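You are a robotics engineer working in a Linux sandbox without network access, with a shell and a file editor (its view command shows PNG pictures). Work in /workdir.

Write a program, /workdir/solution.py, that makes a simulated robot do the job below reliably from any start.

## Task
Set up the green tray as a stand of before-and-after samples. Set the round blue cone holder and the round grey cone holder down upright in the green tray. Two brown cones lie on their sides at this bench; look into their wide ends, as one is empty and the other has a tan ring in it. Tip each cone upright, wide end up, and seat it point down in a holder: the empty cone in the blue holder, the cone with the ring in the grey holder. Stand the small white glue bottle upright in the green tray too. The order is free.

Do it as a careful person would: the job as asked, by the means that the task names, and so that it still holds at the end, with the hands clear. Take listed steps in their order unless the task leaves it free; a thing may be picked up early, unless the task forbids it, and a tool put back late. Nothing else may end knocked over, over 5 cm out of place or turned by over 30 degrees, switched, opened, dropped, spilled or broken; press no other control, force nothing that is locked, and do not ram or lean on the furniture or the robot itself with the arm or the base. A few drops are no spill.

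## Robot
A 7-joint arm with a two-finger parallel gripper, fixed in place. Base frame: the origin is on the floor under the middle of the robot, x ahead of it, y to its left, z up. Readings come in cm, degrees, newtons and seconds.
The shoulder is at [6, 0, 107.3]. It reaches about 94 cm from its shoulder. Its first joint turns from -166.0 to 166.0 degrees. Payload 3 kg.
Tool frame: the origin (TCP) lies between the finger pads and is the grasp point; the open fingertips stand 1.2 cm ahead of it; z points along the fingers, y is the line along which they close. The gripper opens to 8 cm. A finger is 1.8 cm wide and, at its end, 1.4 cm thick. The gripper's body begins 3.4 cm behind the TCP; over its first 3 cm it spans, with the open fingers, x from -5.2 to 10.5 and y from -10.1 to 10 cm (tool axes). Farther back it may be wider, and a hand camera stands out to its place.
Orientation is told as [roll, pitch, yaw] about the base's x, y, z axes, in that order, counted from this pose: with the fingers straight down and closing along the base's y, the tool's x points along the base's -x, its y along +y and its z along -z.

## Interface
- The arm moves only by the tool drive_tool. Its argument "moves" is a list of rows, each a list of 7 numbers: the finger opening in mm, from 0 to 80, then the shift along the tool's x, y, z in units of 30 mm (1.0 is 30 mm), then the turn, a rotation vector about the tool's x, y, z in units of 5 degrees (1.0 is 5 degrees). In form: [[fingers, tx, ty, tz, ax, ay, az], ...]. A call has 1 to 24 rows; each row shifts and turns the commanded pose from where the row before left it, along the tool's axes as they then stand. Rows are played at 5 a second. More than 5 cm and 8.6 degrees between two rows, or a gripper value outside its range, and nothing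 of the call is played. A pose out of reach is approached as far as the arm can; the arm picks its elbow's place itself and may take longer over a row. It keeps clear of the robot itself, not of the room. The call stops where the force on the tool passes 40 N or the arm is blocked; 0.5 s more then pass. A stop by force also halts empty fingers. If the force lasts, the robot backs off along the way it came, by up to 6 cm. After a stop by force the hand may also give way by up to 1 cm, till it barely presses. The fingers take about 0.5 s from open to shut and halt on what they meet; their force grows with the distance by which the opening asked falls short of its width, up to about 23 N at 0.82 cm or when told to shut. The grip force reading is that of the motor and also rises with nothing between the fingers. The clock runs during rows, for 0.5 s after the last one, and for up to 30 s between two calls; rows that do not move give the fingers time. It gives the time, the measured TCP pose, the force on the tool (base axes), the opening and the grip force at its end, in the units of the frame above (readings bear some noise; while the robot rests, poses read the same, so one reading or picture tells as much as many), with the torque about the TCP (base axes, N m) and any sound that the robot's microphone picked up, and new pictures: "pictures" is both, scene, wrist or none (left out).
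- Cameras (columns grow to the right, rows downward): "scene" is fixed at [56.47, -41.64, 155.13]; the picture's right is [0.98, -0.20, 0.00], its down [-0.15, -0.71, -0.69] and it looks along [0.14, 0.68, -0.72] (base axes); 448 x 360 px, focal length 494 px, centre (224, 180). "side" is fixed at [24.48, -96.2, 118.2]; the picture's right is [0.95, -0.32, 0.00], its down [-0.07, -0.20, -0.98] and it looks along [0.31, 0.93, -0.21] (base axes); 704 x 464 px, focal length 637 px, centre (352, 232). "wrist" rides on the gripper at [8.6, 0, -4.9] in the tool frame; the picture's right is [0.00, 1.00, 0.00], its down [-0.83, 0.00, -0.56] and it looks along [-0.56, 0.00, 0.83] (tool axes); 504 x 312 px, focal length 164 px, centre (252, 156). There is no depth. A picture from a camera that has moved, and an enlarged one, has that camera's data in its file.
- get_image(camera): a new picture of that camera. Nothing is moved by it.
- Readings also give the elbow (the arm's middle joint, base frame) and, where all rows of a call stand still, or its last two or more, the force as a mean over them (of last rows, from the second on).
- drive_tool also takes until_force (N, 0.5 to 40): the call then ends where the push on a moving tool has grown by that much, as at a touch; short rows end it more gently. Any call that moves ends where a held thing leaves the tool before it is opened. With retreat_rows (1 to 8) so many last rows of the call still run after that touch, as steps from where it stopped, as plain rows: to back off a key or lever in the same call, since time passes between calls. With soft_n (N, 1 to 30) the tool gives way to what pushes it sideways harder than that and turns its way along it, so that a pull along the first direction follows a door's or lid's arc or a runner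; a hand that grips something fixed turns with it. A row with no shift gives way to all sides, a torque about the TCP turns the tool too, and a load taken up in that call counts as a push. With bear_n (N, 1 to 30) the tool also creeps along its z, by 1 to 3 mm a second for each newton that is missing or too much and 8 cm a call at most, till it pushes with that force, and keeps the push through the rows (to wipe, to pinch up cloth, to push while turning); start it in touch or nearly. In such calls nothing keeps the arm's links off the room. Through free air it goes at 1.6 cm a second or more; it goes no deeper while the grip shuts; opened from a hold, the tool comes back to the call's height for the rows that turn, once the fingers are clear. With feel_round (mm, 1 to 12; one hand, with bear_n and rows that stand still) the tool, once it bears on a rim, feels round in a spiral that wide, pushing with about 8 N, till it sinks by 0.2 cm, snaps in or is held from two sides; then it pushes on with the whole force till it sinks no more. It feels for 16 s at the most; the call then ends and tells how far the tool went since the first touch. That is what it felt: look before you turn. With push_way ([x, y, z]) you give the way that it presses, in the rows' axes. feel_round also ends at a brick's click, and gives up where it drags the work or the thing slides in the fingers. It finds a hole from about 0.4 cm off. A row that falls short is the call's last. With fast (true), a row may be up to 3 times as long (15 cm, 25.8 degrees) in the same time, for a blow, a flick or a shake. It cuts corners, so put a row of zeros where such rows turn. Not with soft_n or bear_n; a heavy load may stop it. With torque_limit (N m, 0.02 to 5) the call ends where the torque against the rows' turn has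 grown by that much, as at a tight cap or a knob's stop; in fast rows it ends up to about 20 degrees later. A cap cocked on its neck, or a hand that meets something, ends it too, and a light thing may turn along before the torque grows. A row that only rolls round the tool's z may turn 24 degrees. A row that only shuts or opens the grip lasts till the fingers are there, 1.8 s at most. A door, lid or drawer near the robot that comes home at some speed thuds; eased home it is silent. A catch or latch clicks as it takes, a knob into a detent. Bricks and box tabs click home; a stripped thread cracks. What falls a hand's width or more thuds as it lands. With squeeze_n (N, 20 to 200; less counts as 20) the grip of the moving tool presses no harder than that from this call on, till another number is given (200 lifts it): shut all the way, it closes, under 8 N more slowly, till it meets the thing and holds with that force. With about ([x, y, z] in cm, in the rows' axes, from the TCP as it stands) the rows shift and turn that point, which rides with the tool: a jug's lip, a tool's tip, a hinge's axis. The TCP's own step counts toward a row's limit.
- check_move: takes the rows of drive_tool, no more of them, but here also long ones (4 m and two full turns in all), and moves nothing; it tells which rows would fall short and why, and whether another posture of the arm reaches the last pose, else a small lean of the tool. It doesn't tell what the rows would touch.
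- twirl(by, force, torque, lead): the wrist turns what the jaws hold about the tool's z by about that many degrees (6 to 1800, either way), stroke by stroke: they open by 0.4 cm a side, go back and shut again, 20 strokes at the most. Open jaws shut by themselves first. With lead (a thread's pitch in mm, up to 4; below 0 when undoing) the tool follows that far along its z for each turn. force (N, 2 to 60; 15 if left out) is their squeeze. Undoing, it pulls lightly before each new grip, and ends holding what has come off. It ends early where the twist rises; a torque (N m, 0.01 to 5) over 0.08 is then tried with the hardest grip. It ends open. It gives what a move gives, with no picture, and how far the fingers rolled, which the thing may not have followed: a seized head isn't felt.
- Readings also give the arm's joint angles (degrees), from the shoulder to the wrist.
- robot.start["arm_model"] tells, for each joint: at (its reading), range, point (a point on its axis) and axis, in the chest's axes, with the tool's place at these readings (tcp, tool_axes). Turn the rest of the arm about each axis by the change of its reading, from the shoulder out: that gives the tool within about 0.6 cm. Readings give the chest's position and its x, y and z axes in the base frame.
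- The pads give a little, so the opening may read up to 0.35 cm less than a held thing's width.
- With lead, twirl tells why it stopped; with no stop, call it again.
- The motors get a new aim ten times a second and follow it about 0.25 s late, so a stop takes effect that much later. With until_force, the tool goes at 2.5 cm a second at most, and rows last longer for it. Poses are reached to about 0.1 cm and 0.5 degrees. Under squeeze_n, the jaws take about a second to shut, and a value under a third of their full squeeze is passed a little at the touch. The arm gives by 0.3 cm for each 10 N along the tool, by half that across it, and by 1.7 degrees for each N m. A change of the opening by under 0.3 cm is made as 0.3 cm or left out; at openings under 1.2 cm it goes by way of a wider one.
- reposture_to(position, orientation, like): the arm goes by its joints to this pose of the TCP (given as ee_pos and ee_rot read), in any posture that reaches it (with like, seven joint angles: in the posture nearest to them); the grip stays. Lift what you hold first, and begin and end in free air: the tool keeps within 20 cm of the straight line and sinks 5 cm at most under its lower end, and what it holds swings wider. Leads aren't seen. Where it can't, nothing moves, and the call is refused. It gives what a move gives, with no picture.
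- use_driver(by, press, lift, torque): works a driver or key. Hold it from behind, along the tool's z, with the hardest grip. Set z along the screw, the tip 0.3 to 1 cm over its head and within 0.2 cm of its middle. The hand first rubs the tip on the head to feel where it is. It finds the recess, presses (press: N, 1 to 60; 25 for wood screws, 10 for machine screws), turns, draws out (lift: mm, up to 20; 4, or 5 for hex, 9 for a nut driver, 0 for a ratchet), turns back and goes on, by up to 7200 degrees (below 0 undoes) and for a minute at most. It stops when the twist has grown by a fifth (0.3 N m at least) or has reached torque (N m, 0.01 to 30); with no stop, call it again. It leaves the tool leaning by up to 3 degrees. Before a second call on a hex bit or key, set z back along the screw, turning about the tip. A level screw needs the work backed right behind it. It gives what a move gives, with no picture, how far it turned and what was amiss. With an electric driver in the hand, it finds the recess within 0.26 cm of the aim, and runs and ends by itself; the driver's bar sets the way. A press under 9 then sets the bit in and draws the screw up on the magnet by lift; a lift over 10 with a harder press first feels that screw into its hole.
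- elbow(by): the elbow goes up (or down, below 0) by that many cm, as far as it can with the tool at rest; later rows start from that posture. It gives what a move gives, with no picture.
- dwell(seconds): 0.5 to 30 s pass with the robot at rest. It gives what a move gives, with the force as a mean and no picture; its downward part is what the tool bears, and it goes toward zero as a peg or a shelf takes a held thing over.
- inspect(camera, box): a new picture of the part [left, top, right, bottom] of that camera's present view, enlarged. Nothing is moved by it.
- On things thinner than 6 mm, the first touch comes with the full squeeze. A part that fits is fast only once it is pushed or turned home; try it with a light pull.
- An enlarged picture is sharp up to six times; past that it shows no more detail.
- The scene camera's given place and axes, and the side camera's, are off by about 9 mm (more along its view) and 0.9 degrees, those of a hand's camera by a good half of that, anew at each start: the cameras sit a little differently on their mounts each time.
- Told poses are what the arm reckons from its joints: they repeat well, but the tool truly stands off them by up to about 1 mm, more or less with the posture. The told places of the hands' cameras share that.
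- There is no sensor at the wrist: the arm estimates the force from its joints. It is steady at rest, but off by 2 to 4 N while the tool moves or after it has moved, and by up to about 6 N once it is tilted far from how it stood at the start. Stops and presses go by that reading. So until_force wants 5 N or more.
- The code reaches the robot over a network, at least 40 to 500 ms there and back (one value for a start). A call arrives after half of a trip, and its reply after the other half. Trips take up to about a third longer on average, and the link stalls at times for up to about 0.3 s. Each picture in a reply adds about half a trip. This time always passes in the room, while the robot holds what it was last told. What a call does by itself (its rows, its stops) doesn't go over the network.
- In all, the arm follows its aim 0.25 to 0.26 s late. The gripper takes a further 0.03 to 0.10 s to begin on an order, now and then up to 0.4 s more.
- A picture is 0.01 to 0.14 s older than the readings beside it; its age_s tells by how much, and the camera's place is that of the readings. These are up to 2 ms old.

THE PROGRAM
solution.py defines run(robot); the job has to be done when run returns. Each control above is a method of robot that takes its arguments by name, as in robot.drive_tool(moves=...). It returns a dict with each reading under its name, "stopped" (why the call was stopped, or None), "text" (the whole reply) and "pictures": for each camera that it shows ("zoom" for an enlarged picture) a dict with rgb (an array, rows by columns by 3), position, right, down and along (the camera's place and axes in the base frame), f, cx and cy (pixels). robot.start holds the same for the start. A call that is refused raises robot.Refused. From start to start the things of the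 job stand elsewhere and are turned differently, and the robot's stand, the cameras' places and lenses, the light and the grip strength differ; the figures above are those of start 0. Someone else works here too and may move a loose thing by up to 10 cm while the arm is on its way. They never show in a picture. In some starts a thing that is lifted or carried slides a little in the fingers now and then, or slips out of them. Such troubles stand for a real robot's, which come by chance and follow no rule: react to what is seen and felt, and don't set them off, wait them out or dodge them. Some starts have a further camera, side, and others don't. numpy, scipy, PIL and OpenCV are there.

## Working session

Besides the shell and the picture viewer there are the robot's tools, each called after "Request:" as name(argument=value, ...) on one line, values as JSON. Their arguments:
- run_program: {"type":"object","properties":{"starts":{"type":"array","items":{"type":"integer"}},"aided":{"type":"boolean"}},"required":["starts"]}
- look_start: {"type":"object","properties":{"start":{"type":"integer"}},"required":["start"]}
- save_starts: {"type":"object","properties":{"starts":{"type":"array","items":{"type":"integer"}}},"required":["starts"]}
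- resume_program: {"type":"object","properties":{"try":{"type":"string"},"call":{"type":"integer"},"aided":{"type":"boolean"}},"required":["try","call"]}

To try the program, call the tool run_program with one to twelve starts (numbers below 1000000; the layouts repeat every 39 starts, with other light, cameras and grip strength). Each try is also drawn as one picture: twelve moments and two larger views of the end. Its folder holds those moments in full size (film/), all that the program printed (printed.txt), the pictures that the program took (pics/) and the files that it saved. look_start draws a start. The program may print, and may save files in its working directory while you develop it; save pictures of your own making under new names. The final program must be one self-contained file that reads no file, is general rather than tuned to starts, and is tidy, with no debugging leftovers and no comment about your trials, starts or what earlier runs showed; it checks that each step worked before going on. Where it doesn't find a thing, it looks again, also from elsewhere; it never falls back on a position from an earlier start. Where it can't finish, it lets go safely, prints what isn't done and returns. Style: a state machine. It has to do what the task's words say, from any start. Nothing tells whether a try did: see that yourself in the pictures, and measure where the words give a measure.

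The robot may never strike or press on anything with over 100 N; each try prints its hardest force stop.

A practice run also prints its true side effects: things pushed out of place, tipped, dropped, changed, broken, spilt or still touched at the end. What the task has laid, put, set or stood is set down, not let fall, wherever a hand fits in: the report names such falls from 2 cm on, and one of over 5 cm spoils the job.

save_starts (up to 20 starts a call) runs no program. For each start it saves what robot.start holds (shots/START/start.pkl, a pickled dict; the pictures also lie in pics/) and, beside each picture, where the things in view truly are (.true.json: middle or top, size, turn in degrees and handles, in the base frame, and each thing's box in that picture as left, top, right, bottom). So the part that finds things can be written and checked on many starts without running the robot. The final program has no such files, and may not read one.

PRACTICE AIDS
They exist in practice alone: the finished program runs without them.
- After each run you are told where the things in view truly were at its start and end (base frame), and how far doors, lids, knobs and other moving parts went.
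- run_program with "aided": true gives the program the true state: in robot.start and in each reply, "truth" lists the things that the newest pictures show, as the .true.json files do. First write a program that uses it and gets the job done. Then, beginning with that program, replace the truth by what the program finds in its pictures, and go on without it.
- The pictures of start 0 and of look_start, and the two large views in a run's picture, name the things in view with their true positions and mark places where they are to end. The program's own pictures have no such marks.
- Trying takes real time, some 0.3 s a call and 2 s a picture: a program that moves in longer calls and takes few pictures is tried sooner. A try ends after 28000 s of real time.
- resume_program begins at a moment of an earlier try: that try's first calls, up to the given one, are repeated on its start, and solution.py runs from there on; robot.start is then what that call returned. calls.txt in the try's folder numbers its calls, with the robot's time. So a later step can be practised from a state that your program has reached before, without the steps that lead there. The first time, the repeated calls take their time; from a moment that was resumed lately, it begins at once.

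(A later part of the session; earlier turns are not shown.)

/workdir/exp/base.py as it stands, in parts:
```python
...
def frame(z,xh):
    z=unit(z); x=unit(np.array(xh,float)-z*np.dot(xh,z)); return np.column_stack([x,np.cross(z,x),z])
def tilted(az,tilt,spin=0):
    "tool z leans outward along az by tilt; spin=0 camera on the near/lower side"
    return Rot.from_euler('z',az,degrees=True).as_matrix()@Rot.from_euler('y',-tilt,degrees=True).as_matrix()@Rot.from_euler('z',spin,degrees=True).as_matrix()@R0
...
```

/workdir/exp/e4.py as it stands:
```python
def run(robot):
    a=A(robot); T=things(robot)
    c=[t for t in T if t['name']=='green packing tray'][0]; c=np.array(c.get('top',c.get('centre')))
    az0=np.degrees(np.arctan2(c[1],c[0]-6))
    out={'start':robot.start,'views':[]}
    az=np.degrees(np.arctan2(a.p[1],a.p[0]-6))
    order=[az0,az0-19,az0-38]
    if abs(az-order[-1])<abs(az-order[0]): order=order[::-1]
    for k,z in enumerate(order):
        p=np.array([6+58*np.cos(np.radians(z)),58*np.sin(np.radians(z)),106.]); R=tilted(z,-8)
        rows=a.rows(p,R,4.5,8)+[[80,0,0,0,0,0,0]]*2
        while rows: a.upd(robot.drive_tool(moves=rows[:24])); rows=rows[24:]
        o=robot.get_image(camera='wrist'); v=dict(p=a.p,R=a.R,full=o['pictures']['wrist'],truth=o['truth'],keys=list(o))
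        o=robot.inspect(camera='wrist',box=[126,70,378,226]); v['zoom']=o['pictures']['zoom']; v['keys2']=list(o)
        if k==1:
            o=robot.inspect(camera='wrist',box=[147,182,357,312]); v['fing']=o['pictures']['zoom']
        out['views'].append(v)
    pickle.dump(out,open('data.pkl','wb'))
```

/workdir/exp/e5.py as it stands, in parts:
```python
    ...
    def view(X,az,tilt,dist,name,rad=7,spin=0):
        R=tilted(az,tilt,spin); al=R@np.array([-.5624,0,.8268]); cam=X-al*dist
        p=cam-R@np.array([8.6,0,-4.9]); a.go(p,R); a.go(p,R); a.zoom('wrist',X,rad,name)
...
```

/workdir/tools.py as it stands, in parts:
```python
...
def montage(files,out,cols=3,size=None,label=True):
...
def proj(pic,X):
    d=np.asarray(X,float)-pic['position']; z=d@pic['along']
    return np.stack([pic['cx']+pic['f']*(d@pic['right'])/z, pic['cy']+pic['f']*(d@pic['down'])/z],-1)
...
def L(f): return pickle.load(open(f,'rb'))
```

View /workdir/v/a.png

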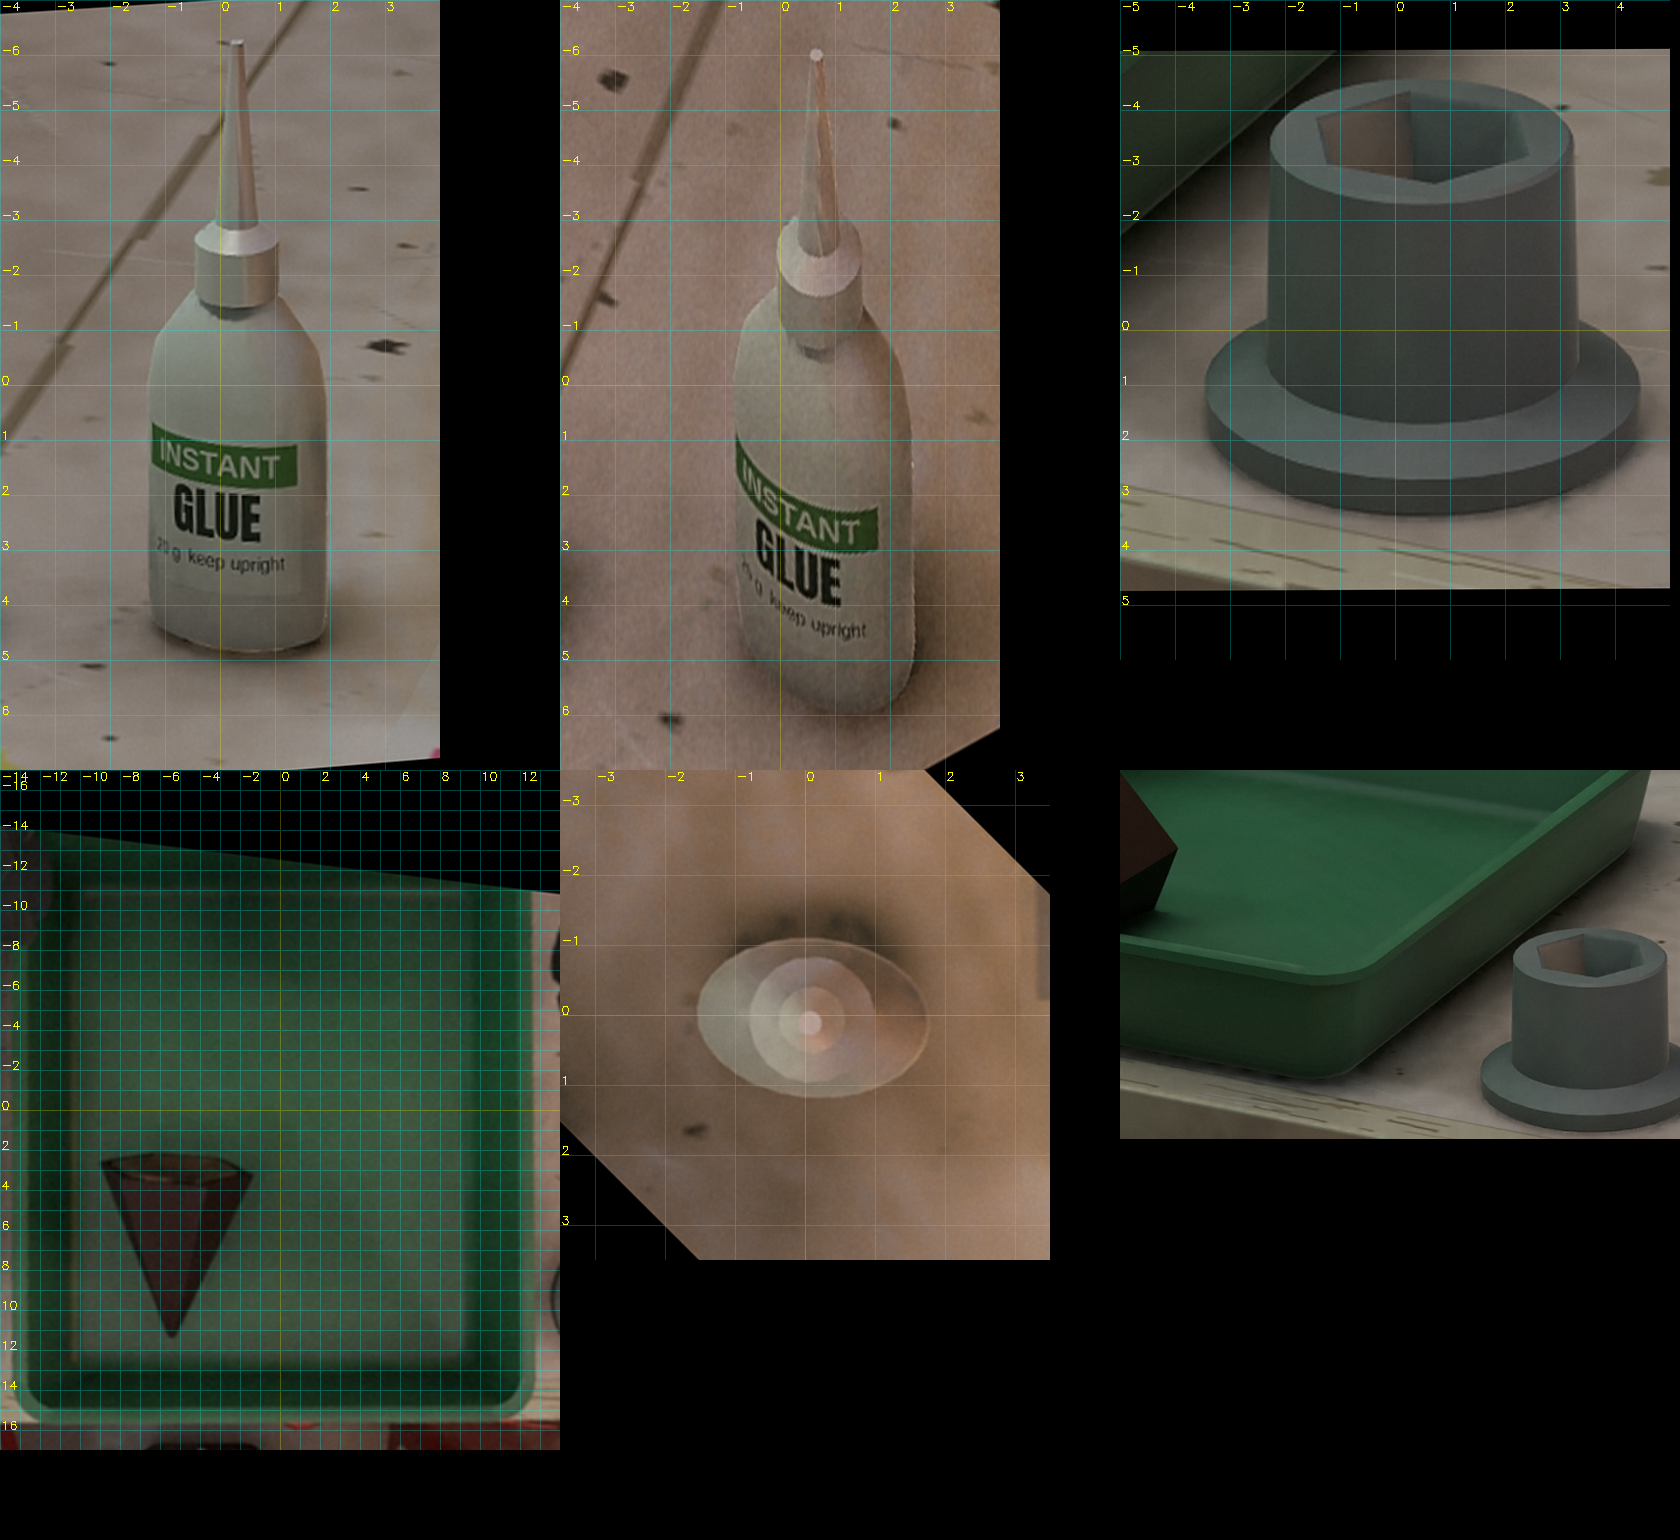

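```bash
cd /workdir; mkdir -p src; cat > src/a_geometry.py <<'E'
"""Set up the green tray as a stand of before-and-after samples.

The hand camera finds the tray, the holders, the cones and the glue bottle by fitting
their known shapes to its pictures. A planner then picks, for one thing at a time, a grip
and a place that the arm can reach without touching anything else. A state machine
carries each step out, checks it by touch and by sight, and plans anew from what it sees.

Lengths are in cm, angles in degrees, and poses are 4 x 4 matrices in the base frame.
"""
import itertools
from dataclasses import dataclass, replace

import cv2
import numpy as np
from scipy.optimize import least_squares
from scipy.spatial import ConvexHull
from scipy.spatial.transform import Rotation

BENCH_Z = 75.0
TRAY_FLOOR = 0.4                        # thickness of the tray's floor
TRAY_INNER = np.array([11.3, 13.8])     # half sides of the tray's floor
TRAY_OUTER = np.array([13.0, 15.5])     # half sides of the tray's rim
TRAY_HEIGHT = 5.0
HOLDER_HEIGHT = 5.2
CONE_LENGTH = 9.9
CONE_SLOPE = 19.0                       # between a cone's axis and its flats
CONE_SEAT = 0.45                        # height of a seated cone's point over the holder's foot
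PAD_MIDDLE = 0.28                       # the pads' middle lies this far ahead of the TCP
FULL_OPENING = 8.0
UP = np.array([0.0, 0.0, 1.0])


# ---------------------------------------------------------------- poses

def shift(x=0.0, y=0.0, z=0.0):
    """Translations; the arguments may be arrays."""
    xyz = np.stack(np.broadcast_arrays(x, y, z), -1)
    pose = np.tile(np.eye(4), xyz.shape[:-1] + (1, 1))
    pose[..., :3, 3] = xyz
    return pose


def twist(rotvec):
    """Rotations by vectors in degrees."""
    rotvec = np.asarray(rotvec, float)
    pose = shift(np.zeros(rotvec.shape[:-1]))
    matrix = Rotation.from_rotvec(rotvec.reshape(-1, 3), degrees=True).as_matrix()
    pose[..., :3, :3] = matrix.reshape(rotvec.shape[:-1] + (3, 3))
    return pose


def turn(axis, angle):
    """Rotations about the axis 'x', 'y' or 'z'; the angle may be an array."""
    return twist(np.multiply.outer(angle, np.eye(3)["xyz".index(axis)]))


def inverse(pose):
    return np.linalg.inv(pose)


def apply(pose, points):
    """Points (P, 3) moved by one pose or by a stack of poses."""
    return points @ np.swapaxes(pose[..., :3, :3], -1, -2) + pose[..., None, :3, 3]


def unit(vectors):
    return vectors / np.maximum(np.linalg.norm(vectors, axis=-1, keepdims=True), 1e-9)


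def dot(a, b):
    return np.sum(a * b, -1)


def heading(vector):
    return np.degrees(np.arctan2(vector[..., 1], vector[..., 0]))


def wrap(angle, middle=0.0):
    return (angle - middle + 180.0) % 360.0 - 180.0 + middle


def lean(pose):
    """Angle between a pose's z axis and the vertical."""
    return np.degrees(np.arccos(np.clip(pose[..., 2, 2], -1.0, 1.0)))


def difference(a, b):
    """Distance and angle between two poses."""
    angle = np.degrees(Rotation.from_matrix(a[:3, :3].T @ b[:3, :3]).magnitude())
    return np.linalg.norm(a[:3, 3] - b[:3, 3]), angle


def grid(*axes):
    """All combinations of the given values, as one array for each axis."""
    return [a.ravel() for a in np.meshgrid(*axes, indexing="ij")]


FINGERS_DOWN = turn("y", 180.0)


# ---------------------------------------------------------------- shapes

def oval(half_x, z, half_y=None, corners=24):
    angle = np.linspace(0.0, 2 * np.pi, corners, endpoint=False)
    return np.column_stack([half_x * np.cos(angle), (half_y or half_x) * np.sin(angle),
                            np.full(corners, z)])


def box(xs, ys, zs):
    return np.column_stack(grid(xs, ys, zs)).astype(float)


def rounded_rectangle(half, radius, z):
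    points = oval(radius, z) @ turn("z", 7.5)[:3, :3]
    points[:, :2] += np.sign(points[:, :2]) * (half - radius)
    return points


class Convex:
    """A convex solid: its corners, its face planes and points along its edges."""

    def __init__(self, *corner_sets):
        self.corners = np.vstack(corner_sets)
        hull = ConvexHull(self.corners)
        self.planes = np.unique(hull.equations.round(4), axis=0)
        self.low, self.high = self.corners.min(0), self.corners.max(0)
        samples = [self.corners]
        for face, corner in itertools.product(range(len(hull.simplices)), range(3)):
            neighbour = hull.neighbors[face, corner]
            if hull.equations[face, :3] @ hull.equations[neighbour, :3] < 0.999:
                a, b = self.corners[np.delete(hull.simplices[face], corner)]
                samples.append(np.linspace(a, b, int(np.linalg.norm(b - a) / 0.8) + 2))
        samples = np.vstack(samples)
        self.points = samples[np.unique((samples / 0.7).round(), axis=0, return_index=True)[1]]

    def distance(self, points, horizon):
        """Distance from the solid, erring low; the horizon for points farther than that."""
        result = np.full(points.shape[:-1], horizon, dtype=np.float32)
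        near = np.all((points > self.low - horizon) & (points < self.high + horizon), -1)
        inside = (points[near] @ self.planes[:, :3].T + self.planes[:, 3]).max(-1)
        result[near] = np.minimum(inside, horizon)
        return result


class Shape:
    """A union of convex parts. Creases are (loop, normal): edges seen when they face the camera."""

    def __init__(self, parts, creases=(), solids=None):
        self.parts, self.creases = parts, creases
        self.solids = solids or parts
        self.points = np.vstack([solid.points for solid in self.solids])
        corners = np.vstack([part.corners for part in parts])
        self.middle = (corners.min(0) + corners.max(0)) / 2
        self.radius = np.linalg.norm(corners - self.middle, axis=1).max()

    def distance(self, points, horizon):
        return np.min([solid.distance(points, horizon) for solid in self.solids], axis=0)


def tray_walls():
    walls = []
    for (along, across), side in itertools.product([(0, 1), (1, 0)], (-1, 1)):
        low = box(side * (TRAY_INNER[across] + np.array([0.0, 0.6])),
                  [-TRAY_INNER[along], TRAY_INNER[along]], [0.0])
        high = box(side * (TRAY_OUTER[across] - np.array([0.0, 0.9])),
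                   [-TRAY_OUTER[along], TRAY_OUTER[along]], [TRAY_HEIGHT])
        walls.append(Convex(np.vstack([low, high])[:, [across, along, 2]]))
    return walls


TRAY = Shape([Convex(rounded_rectangle(TRAY_INNER + 0.4, 1.6, 0.0),
                     rounded_rectangle(TRAY_OUTER, 2.0, TRAY_HEIGHT - 0.3),
                     rounded_rectangle(TRAY_OUTER, 2.0, TRAY_HEIGHT))], solids=tray_walls())
HOLDER = Shape([Convex(oval(4.0, 0.0), oval(4.0, 0.65), oval(2.85, 1.1)),
                Convex(oval(2.85, 1.1), oval(2.77, HOLDER_HEIGHT))],
               creases=[(oval(2.15, HOLDER_HEIGHT, corners=6), UP), (oval(2.75, HOLDER_HEIGHT), UP)])
CONE = Shape([Convex(oval(0.17, 0.0, corners=6), oval(4.1, CONE_LENGTH, corners=6))])
BOTTLE = Shape([Convex(oval(1.55, 0.0, 1.0), oval(1.7, 0.2, 1.15), oval(1.7, 4.4, 1.15),
                       oval(1.45, 5.4, 1.0), oval(0.65, 6.25, 0.6)),
                Convex(oval(0.77, 6.3), oval(0.77, 7.2), oval(0.38, 7.5)),
                Convex(oval(0.38, 7.5, corners=12), oval(0.12, 10.8, corners=12))])


def fingertip(opening, side):
    ys = side * (opening / 2 + np.array([0.0, 1.4]))
    return Convex(box([-0.9, 0.9], ys, [-0.65, 0.9]), box([-0.6, 0.6], ys, [1.2]))


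def finger_shank(opening, side):
    return Convex(box([-0.9, 0.9], side * (opening / 2 + np.array([0.6, 1.5])), [-0.65]),
                  box([-1.05, 1.05], side * (opening / 2 + np.array([0.9, 2.65])), [-2.3, -3.4]))


HAND_BODY = [
    Convex(box([-1.9, 1.9], [-9.7, 9.7], [-3.4]), box([-2.3, 2.3], [-10.3, 10.3], [-4.6]),
           box([-3.1, 3.1], [-10.1, 10.1], [-10.8])),                                   # palm
    Convex(box([-5.3, -2.0], [-1.7, 1.7], [-4.2, -8.2])),                               # counterweight
    Convex(box([7.4, 11.2], [-1.4, 1.4], [-4.6, -8.2])),                                # camera
    Convex(box([2.5], [-0.6, 0.6], [-8.6, -9.9]), box([8.5], [-0.6, 0.6], [-6.4, -7.7])),  # its rod
    Convex(box([-4.4, 4.4], [-9.3, 4.4], [-10.5, -15.5])),                              # last link
]
E
cat > src/b_vision.py <<'E'


# ---------------------------------------------------------------- pictures

class View:
    """A picture and its camera. A hand camera's picture also knows the tool's pose."""

    def __init__(self, picture, mount=None):
        self.rgb = picture["rgb"]
        self.size = np.array(self.rgb.shape[1::-1])
        self.f = picture["f"]
        self.centre = np.array([picture["cx"], picture["cy"]]) - 0.5
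        self.told = shift(*picture["position"])
        axes = np.column_stack([picture[name] for name in ("right", "down", "along")])
        self.told[:3, :3] = Rotation.from_matrix(axes).as_matrix()
        self.tool = None if mount is None else self.told @ inverse(mount)
        self.camera = self.told
        self.smooth = cv2.GaussianBlur(np.sqrt(self.rgb.astype(np.float32) + 8.0), (0, 0), 0.8)
        self.grain = 0.03 + np.median(np.linalg.norm(np.diff(self.smooth, axis=1), axis=-1))
        self.cover = np.zeros(self.rgb.shape[:2], np.uint8)
        self.responses = None

    def project(self, points):
        """Pixels of points; those behind the camera land far outside the picture."""
        local = (points - self.camera[:3, 3]) @ self.camera[:3, :3]
        return self.centre + self.f * local[..., :2] / np.maximum(local[..., 2:], 0.5)

    def scale(self, point):
        """Pixels for each cm at a point."""
        return self.f / max((point - self.camera[:3, 3]) @ self.camera[:3, 2], 0.5)

    def sample(self, image, pixels, smooth=True):
        """Values of an image at pixels given as a two-dimensional array of (column, row)."""
        return cv2.remap(image, pixels.astype(np.float32), None,
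                         cv2.INTER_LINEAR if smooth else cv2.INTER_NEAREST)

    def shows(self, pixels, cover=None):
        inside = np.all((pixels > 2) & (pixels < self.size - 3), -1)
        column, row = np.moveaxis(np.clip(pixels, 0, self.size - 1).round().astype(int), -1, 0)
        return inside & ((self.cover if cover is None else cover)[row, column] == 0)

    def hull(self, part, pose):
        """Corners on a convex part's outline, and their pixels."""
        pixels = self.project(apply(pose, part.corners)).astype(np.float32)
        order = cv2.convexHull(pixels, returnPoints=False).ravel()
        return part.corners[order], pixels[order]

    def mask(self, parts, pose, grow=0):
        """The pixels that the parts cover, grown or shrunk by some pixels."""
        mask = np.zeros_like(self.cover)
        for part in parts:
            pixels = np.clip(self.hull(part, pose)[1], -8000, 8000)
            cv2.fillConvexPoly(mask, (pixels * 8).round().astype(np.int32), 1, shift=3)
        kernel = cv2.getStructuringElement(cv2.MORPH_ELLIPSE, (2 * abs(grow) + 1,) * 2)
        return cv2.dilate(mask, kernel) if grow >= 0 else cv2.erode(mask, kernel)

    def edge_responses(self):
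        """How clear an edge lies near each pixel, for each of eight directions across it."""
        if self.responses is None:
            gx = cv2.Sobel(self.smooth, -1, 1, 0, scale=0.125)
            gy = cv2.Sobel(self.smooth, -1, 0, 1, scale=0.125)
            strength = np.sqrt(dot(gx, gx) + dot(gy, gy)) + 1e-6
            clarity = strength ** 2 / (strength ** 2 + (2.5 * self.grain) ** 2)
            maps = []
            for angle in np.arange(8) * np.pi / 8:
                across = np.linalg.norm(gx * np.cos(angle) + gy * np.sin(angle), axis=-1) / strength
                maps.append(cv2.dilate((clarity * across ** 8).astype(np.float32), np.ones((3, 3))))
            self.responses = np.array(maps)
        return self.responses


def loop_samples(corners, pixels, spacing):
    """Evenly spaced points along a closed loop, with their outward normals in the picture."""
    sides = np.roll(pixels, -1, 0) - pixels
    ends = np.concatenate([[0.0], np.cumsum(np.linalg.norm(sides, axis=1))])
    count = int(np.clip(ends[-1] / spacing, 6, 240))
    where = np.interp((np.arange(count) + 0.5) * ends[-1] / count, ends, np.arange(len(ends)))
    side = np.minimum(where.astype(int), len(sides) - 1)
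    points = corners[side] + (where - side)[:, None] * (np.roll(corners, -1, 0) - corners)[side]
    return points, unit(sides[side] @ np.array([[0.0, -1.0], [1.0, 0.0]]))


def outline(view, shape, pose, spacing=4.0):
    """Points of a shape (in its own frame) that show as edges, and their normals in the picture."""
    hulls = [view.hull(part, pose) for part in shape.parts]
    found = []
    for corners, pixels in hulls:
        points, normals = loop_samples(corners, pixels, spacing)
        outer = np.ones(len(points), bool)
        beside = view.project(apply(pose, points)) + normals
        for _, other in hulls:
            if other is not pixels:
                outward = (np.roll(other, -1, 0) - other) @ np.array([[0.0, -1.0], [1.0, 0.0]])
                outer &= np.any(dot(beside[:, None] - other, outward) > 0, axis=1)
        found.append((points[outer], normals[outer]))
    for loop, normal in shape.creases:
        sight = unit(view.camera[:3, 3] - apply(pose, loop).mean(0))
        if sight @ pose[:3, :3] @ normal > 0.25:
            found.append(loop_samples(loop, view.project(apply(pose, loop)), spacing))
    return tuple(np.vstack(column) for column in zip(*found))


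@dataclass
class Edges:
    """Outline points of a shape, and the edges found near them in one picture."""
    view: View
    points: np.ndarray
    normals: np.ndarray
    pixels: np.ndarray
    clear: np.ndarray
    share: float            # how much of the outline the picture shows

    def misses(self, pose):
        return dot(self.view.project(apply(pose, self.points)) - self.pixels, self.normals)


def find_edges(view, shape, pose, span, cover=None):
    """Look up to span cm across the outline for the picture's sharpest nearby edge."""
    points, normals = outline(view, shape, pose)
    pixels = view.project(apply(pose, points))
    shown = view.shows(pixels, cover)
    if shown.sum() < 4:
        return None
    points, normals, pixels = points[shown], normals[shown], pixels[shown]
    half = int(np.clip(span * view.scale(apply(pose, points).mean(0)), 3, 24))
    steps = np.arange(-half - 2, half + 3)
    across = pixels[:, None] + steps[:, None] * normals[:, None]
    tangents = (normals @ np.array([[0.0, 1.0], [-1.0, 0.0]]))[:, None]
    profile = sum(view.sample(view.smooth, across + k * tangents) for k in (-1.5, 0.0, 1.5)) / 3
    slope = np.linalg.norm(profile[:, 2:] - profile[:, :-2], axis=-1) / 2
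    left, middle, right = slope[:, :-2], slope[:, 1:-1], slope[:, 2:]
    peak = (middle >= left) & (middle >= right) & view.shows(across[:, 2:-2], cover)
    merit = peak * np.sqrt(middle) * np.exp(-0.8 * (steps[2:-2] / half) ** 2)
    row, best = np.arange(len(points)), merit.argmax(1)
    left, middle, right = left[row, best], middle[row, best], right[row, best]
    fraction = np.clip(0.5 * (right - left) / np.maximum(2 * middle - left - right, 1e-6), -0.5, 0.5)
    offset = steps[2:-2][best] + fraction
    return Edges(view, points, normals, pixels + offset[:, None] * normals,
                 peak[row, best] & (middle > 1.5 * view.grain), shown.mean())


def small_motion(values):
    """The pose for a shift (3 values) and a rotation vector (3 values)."""
    return shift(*values[:3]) @ twist(values[3:])


ON_BENCH = np.array([3.0, 3.0, 0.0, 0.0, 0.0, 30.0])    # how freely a thing may shift and turn


@dataclass
class Fit:
    pose: np.ndarray
    support: float = 0.0    # share of the shown outline that lies on an edge
    share: float = 0.0      # how much of the outline the best picture shows


def refine(shape, pose, views, covers=None, freedom=ON_BENCH, pivot=None, spans=(0.8, 0.5, 0.25, 0.2)):
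    """Move a shape, as far as its freedom about the pivot allows, till it fits the pictures."""
    covers = covers or [None] * len(views)
    if pivot is None:
        pivot = shift(*apply(pose, shape.middle[None])[0])
    start, free = inverse(pivot) @ pose, freedom > 0
    amounts = np.zeros(free.sum())

    def moved(values):
        motion = np.zeros(6)
        motion[free] = values * freedom[free]
        return pivot @ small_motion(motion) @ start

    def misses(values):
        there = moved(values)
        return np.concatenate([e.misses(there)[e.clear] for e in edges] + [2.0 * values])

    for span in spans:
        edges = [find_edges(v, shape, moved(amounts), span, c) for v, c in zip(views, covers)]
        edges = [e for e in edges if e is not None]
        if not edges:
            return Fit(pose)
        amounts = least_squares(misses, amounts, loss="cauchy", f_scale=max(0.7, 3 * span),
                                diff_step=None, max_nfev=12).x
    pose = moved(amounts)
    hits = [e.clear & (np.abs(e.misses(pose)) < max(1.2, 0.1 * e.view.scale(pose[:3, 3])))
            for e in edges]
    return Fit(pose, np.concatenate(hits).mean(), max(e.share for e in edges))
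E
cat > dev.py <<'E'
import glob, pickle, sys
for f in sorted(glob.glob('/workdir/src/[a-z]_*.py')):
    exec(compile(open(f).read(),f,'exec'))
from tools import montage, L
def mount_of(start):
    m=start['arm_model']; T=shift(*start['ee_pos']); T[:3,:3]=Rotation.from_matrix(np.array(m['tool_axes']).T).as_matrix()
    return inverse(T)@View(start['pictures']['wrist']).told
def true_poses(T):
    out={}
    for t in T:
        n=t['name']
        if n=='green packing tray':
            c=t.get('top',t.get('centre')); out['tray']=(TRAY,shift(c[0],c[1],75)@turn('z',t['yaw']))
        if n in('blue cone holder','grey cone holder'): out[n[:4]]=(HOLDER,shift(t['top'][0],t['top'][1],t['top'][2]-0.5)@turn('z',t['yaw']))
        if n=='glue bottle': out['bottle']=(BOTTLE,shift(*t['centre'])@turn('z',t['yaw'])@turn('x',t['tilt'])@shift(0,0,-5.4))
        if n in('brown cone','finished cone'): out[n[:5]]=(CONE,shift(*t['centre'])@turn('z',t['yaw'])@turn('x',t['tilt'])@shift(0,0,-4.95))
    return out
def draw(view,items,k=2):
    im=cv2.resize(view.rgb[:,:,::-1],None,fx=k,fy=k,interpolation=cv2.INTER_CUBIC)
    for it in items:
        sh,po=it[:2]; col=it[2] if len(it)>2 else (0,255,255)
        p,n=outline(view,sh,po,3.0)
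        for u in view.project(apply(po,p)):
            if abs(u).max()<5000: cv2.circle(im,tuple(np.round((u+0.5)*k-0.5).astype(int)),1,col,-1)
    return im
E
cat > exp/cal.py <<'E'
exec(open('/workdir/dev.py').read())
ims=[]
for s in range(39,51):
    d=L(f'runs/007_start{s}/data.pkl'); M=mount_of(d['start'])
    if s==39: print(M.round(3))
    tp=true_poses(d['start']['truth']+sum([v['truth'] for v in d['views']],[]))
    views=[View(v['zoom'],M) for v in d['views']]+[View(v['full'],M) for v in d['views']]
    x=np.zeros(6)
    for it,span in enumerate((1.2,1.0,.8,.5,.4,.3,.2)):
        for v in views: v.camera=v.told@small_motion(x)
        E=[(e,po) for v in views for n,(sh,po) in tp.items() if n!='tray' or it<3 for e in [find_edges(v,sh,po,span)] if e is not None]
        def res(x):
            m=small_motion(x)
            for v in views: v.camera=v.told@m
            return np.concatenate([e.misses(po)[e.clear] for e,po in E])
        r=least_squares(res,x,loss='cauchy',f_scale=max(.5,2*span)); x=r.x
    res(x)
    print(s,x.round(2),np.median(abs(r.fun)).round(2),[round(v.grain,2) for v in views[:3]])
    d['delta']=x; pickle.dump(d,open(f'runs/007_start{s}/data.pkl','wb'))
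    if s in (39,47):
        ims.append(draw(views[1],tp.values())[:,:])
        v=View(d['views'][1]['fing'],M); v.camera=v.told@small_motion(x)
        ims.append(draw(v,[(Shape([fingertip(8,k),finger_shank(8,k)]),v.tool) for k in(-1,1)]))
montage(ims,'v/a.png',2)
E
python3 exp/cal.py
```

```text
[[-0.000e+00 -8.270e-01 -5.620e-01  8.633e+00]
 [ 1.000e+00 -1.000e-03  1.000e-03  2.500e-02]
 [-1.000e-03 -5.620e-01  8.270e-01 -4.794e+00]
 [ 0.000e+00  0.000e+00  0.000e+00  1.000e+00]]
39 [ 0.33  0.39 -1.04  0.15 -0.2  -0.6 ] 0.39 [np.float32(0.12), np.float32(0.1), np.float32(0.11)]
40 [ 0.58 -0.02  0.03  0.06 -0.13  0.38] 0.21 [np.float32(0.13), np.float32(0.12), np.float32(0.11)]
41 [-0.12 -0.2  -0.29 -0.3  -0.09 -0.32] 0.23 [np.float32(0.09), np.float32(0.09), np.float32(0.1)]
42 [-0.45  0.08 -0.3  -0.25  0.61  0.11] 0.36 [np.float32(0.1), np.float32(0.08), np.float32(0.09)]
43 [-0.26  0.06 -0.7  -0.13  0.23 -0.7 ] 0.22 [np.float32(0.12), np.float32(0.1), np.float32(0.11)]
44 [ 0.87 -0.4  -1.38  0.02 -0.1   0.03] 0.24 [np.float32(0.11), np.float32(0.11), np.float32(0.12)]
45 [-0.12 -0.05  0.09  0.33 -0.3   0.93] 0.22 [np.float32(0.11), np.float32(0.11), np.float32(0.13)]
46 [0.25 0.34 0.03 0.41 0.11 0.06] 0.23 [np.float32(0.1), np.float32(0.09), np.float32(0.09)]
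47 [-0.07  0.12  0.59  0.24  0.07  0.39] 0.22 [np.float32(0.11), np.float32(0.1), np.float32(0.12)]
48 [-0.04  0.67 -0.29 -0.73  0.02 -0.27] 0.24 [np.float32(0.08), np.float32(0.08), np.float32(0.1)]
49 [-0.49  0.05 -0.45 -0.17  0.41 -0.46] 0.27 [np.float32(0.14), np.float32(0.12), np.float32(0.12)]
50 [-0.1  -0.15 -0.09 -0.03 -0.18 -0.42] 0.21 [np.float32(0.14), np.float32(0.14), np.float32(0.14)]
```

View /workdir/v/a.png

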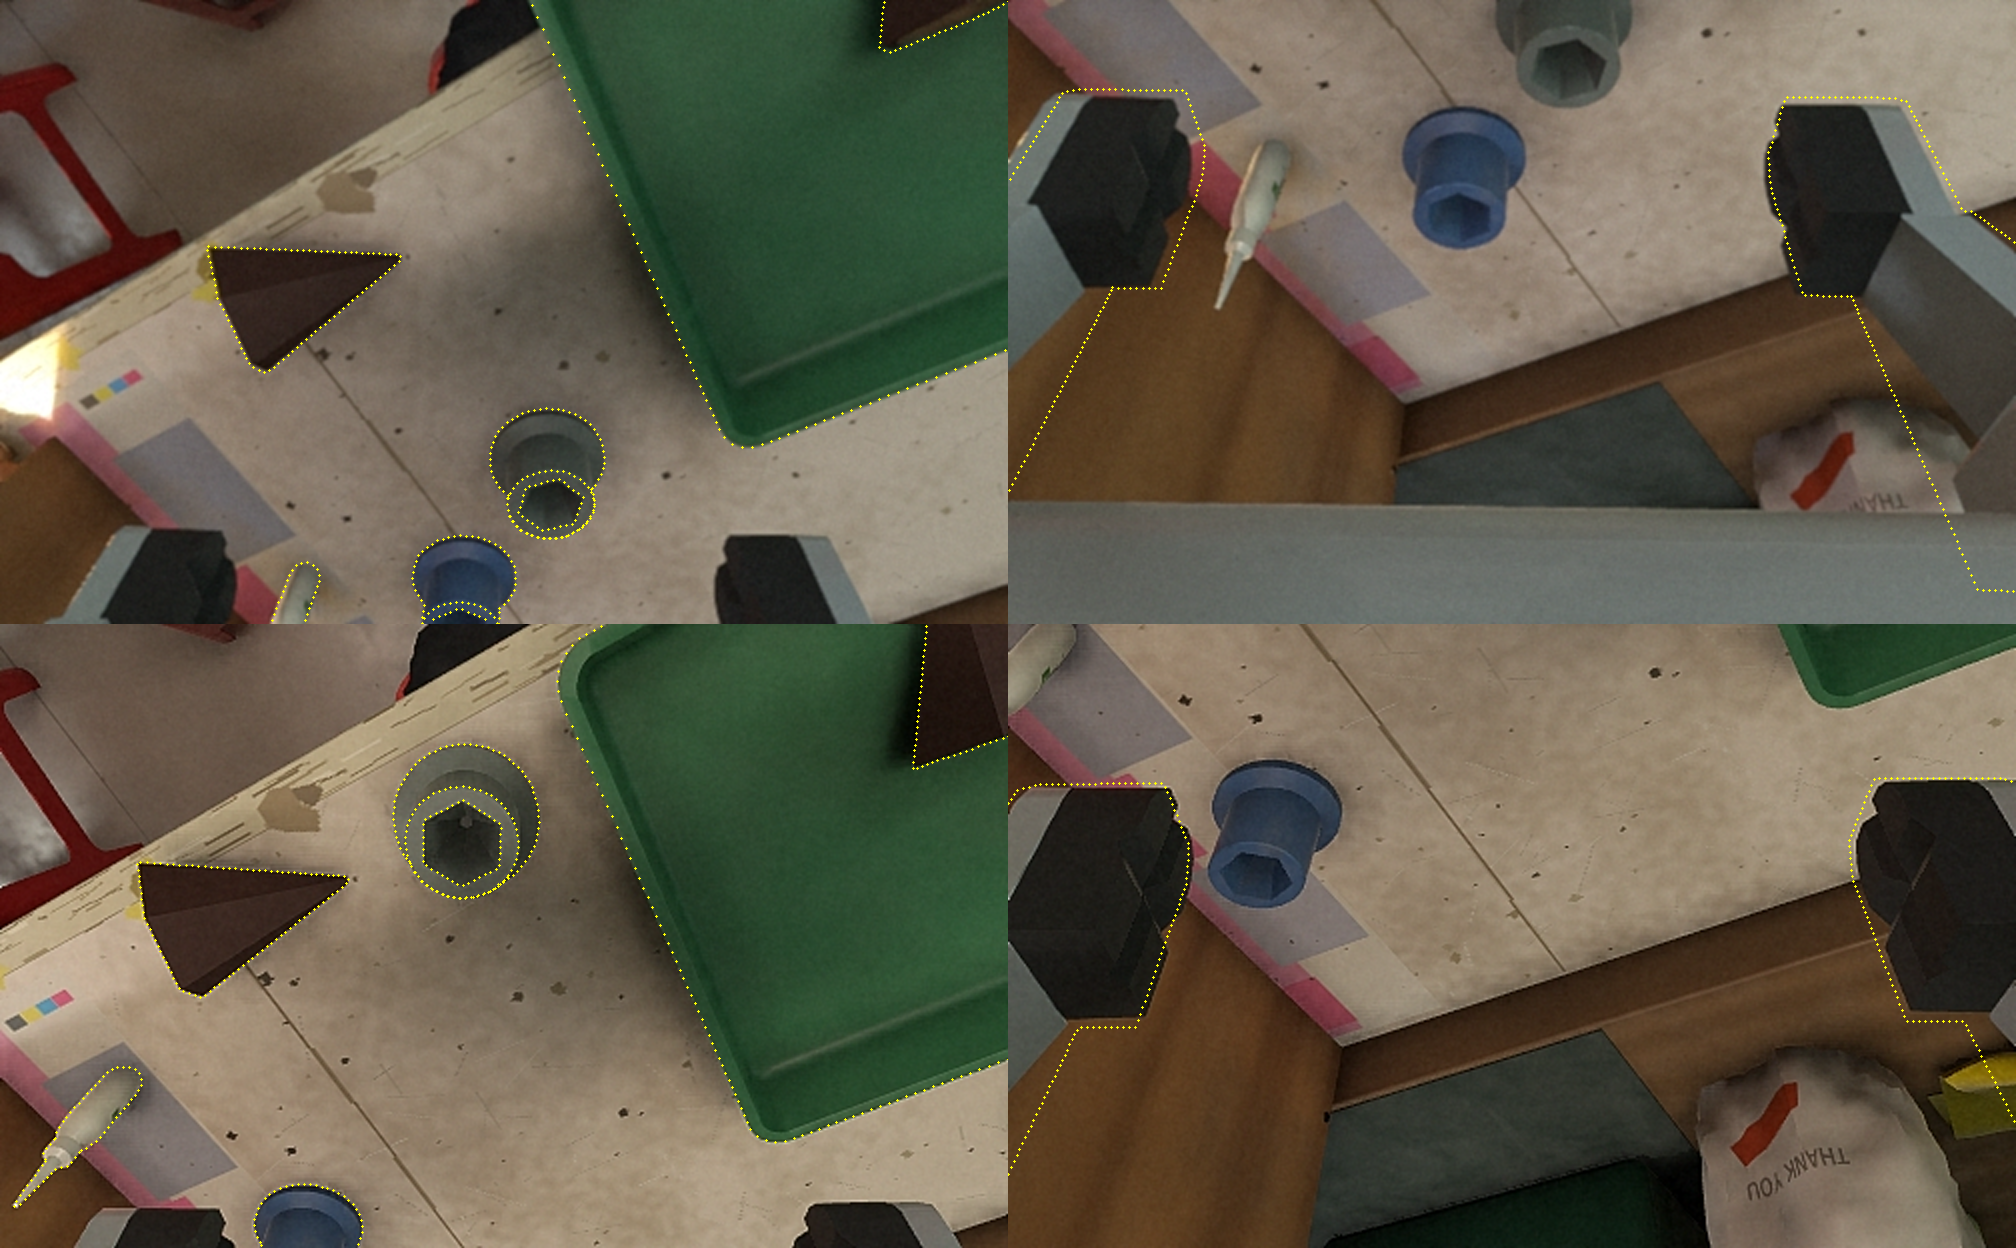

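```bash
cd /workdir; python3 - <<'E'
s=open('exp/e4.py').read()
s=s.replace("58*np","62*np").replace("tilted(z,-8)","tilted(z,0)").replace("box=[126,70,378,226]","box=[90,26,414,226]")
s=s.replace("""        if k==1:
            o=robot.inspect(camera='wrist',box=[147,182,357,312]); v['fing']=o['pictures']['zoom']
""","")
open('exp/e4.py','w').write(s)
E
cat exp/base.py exp/e4.py > solution.py
```

```text
(no output)
```

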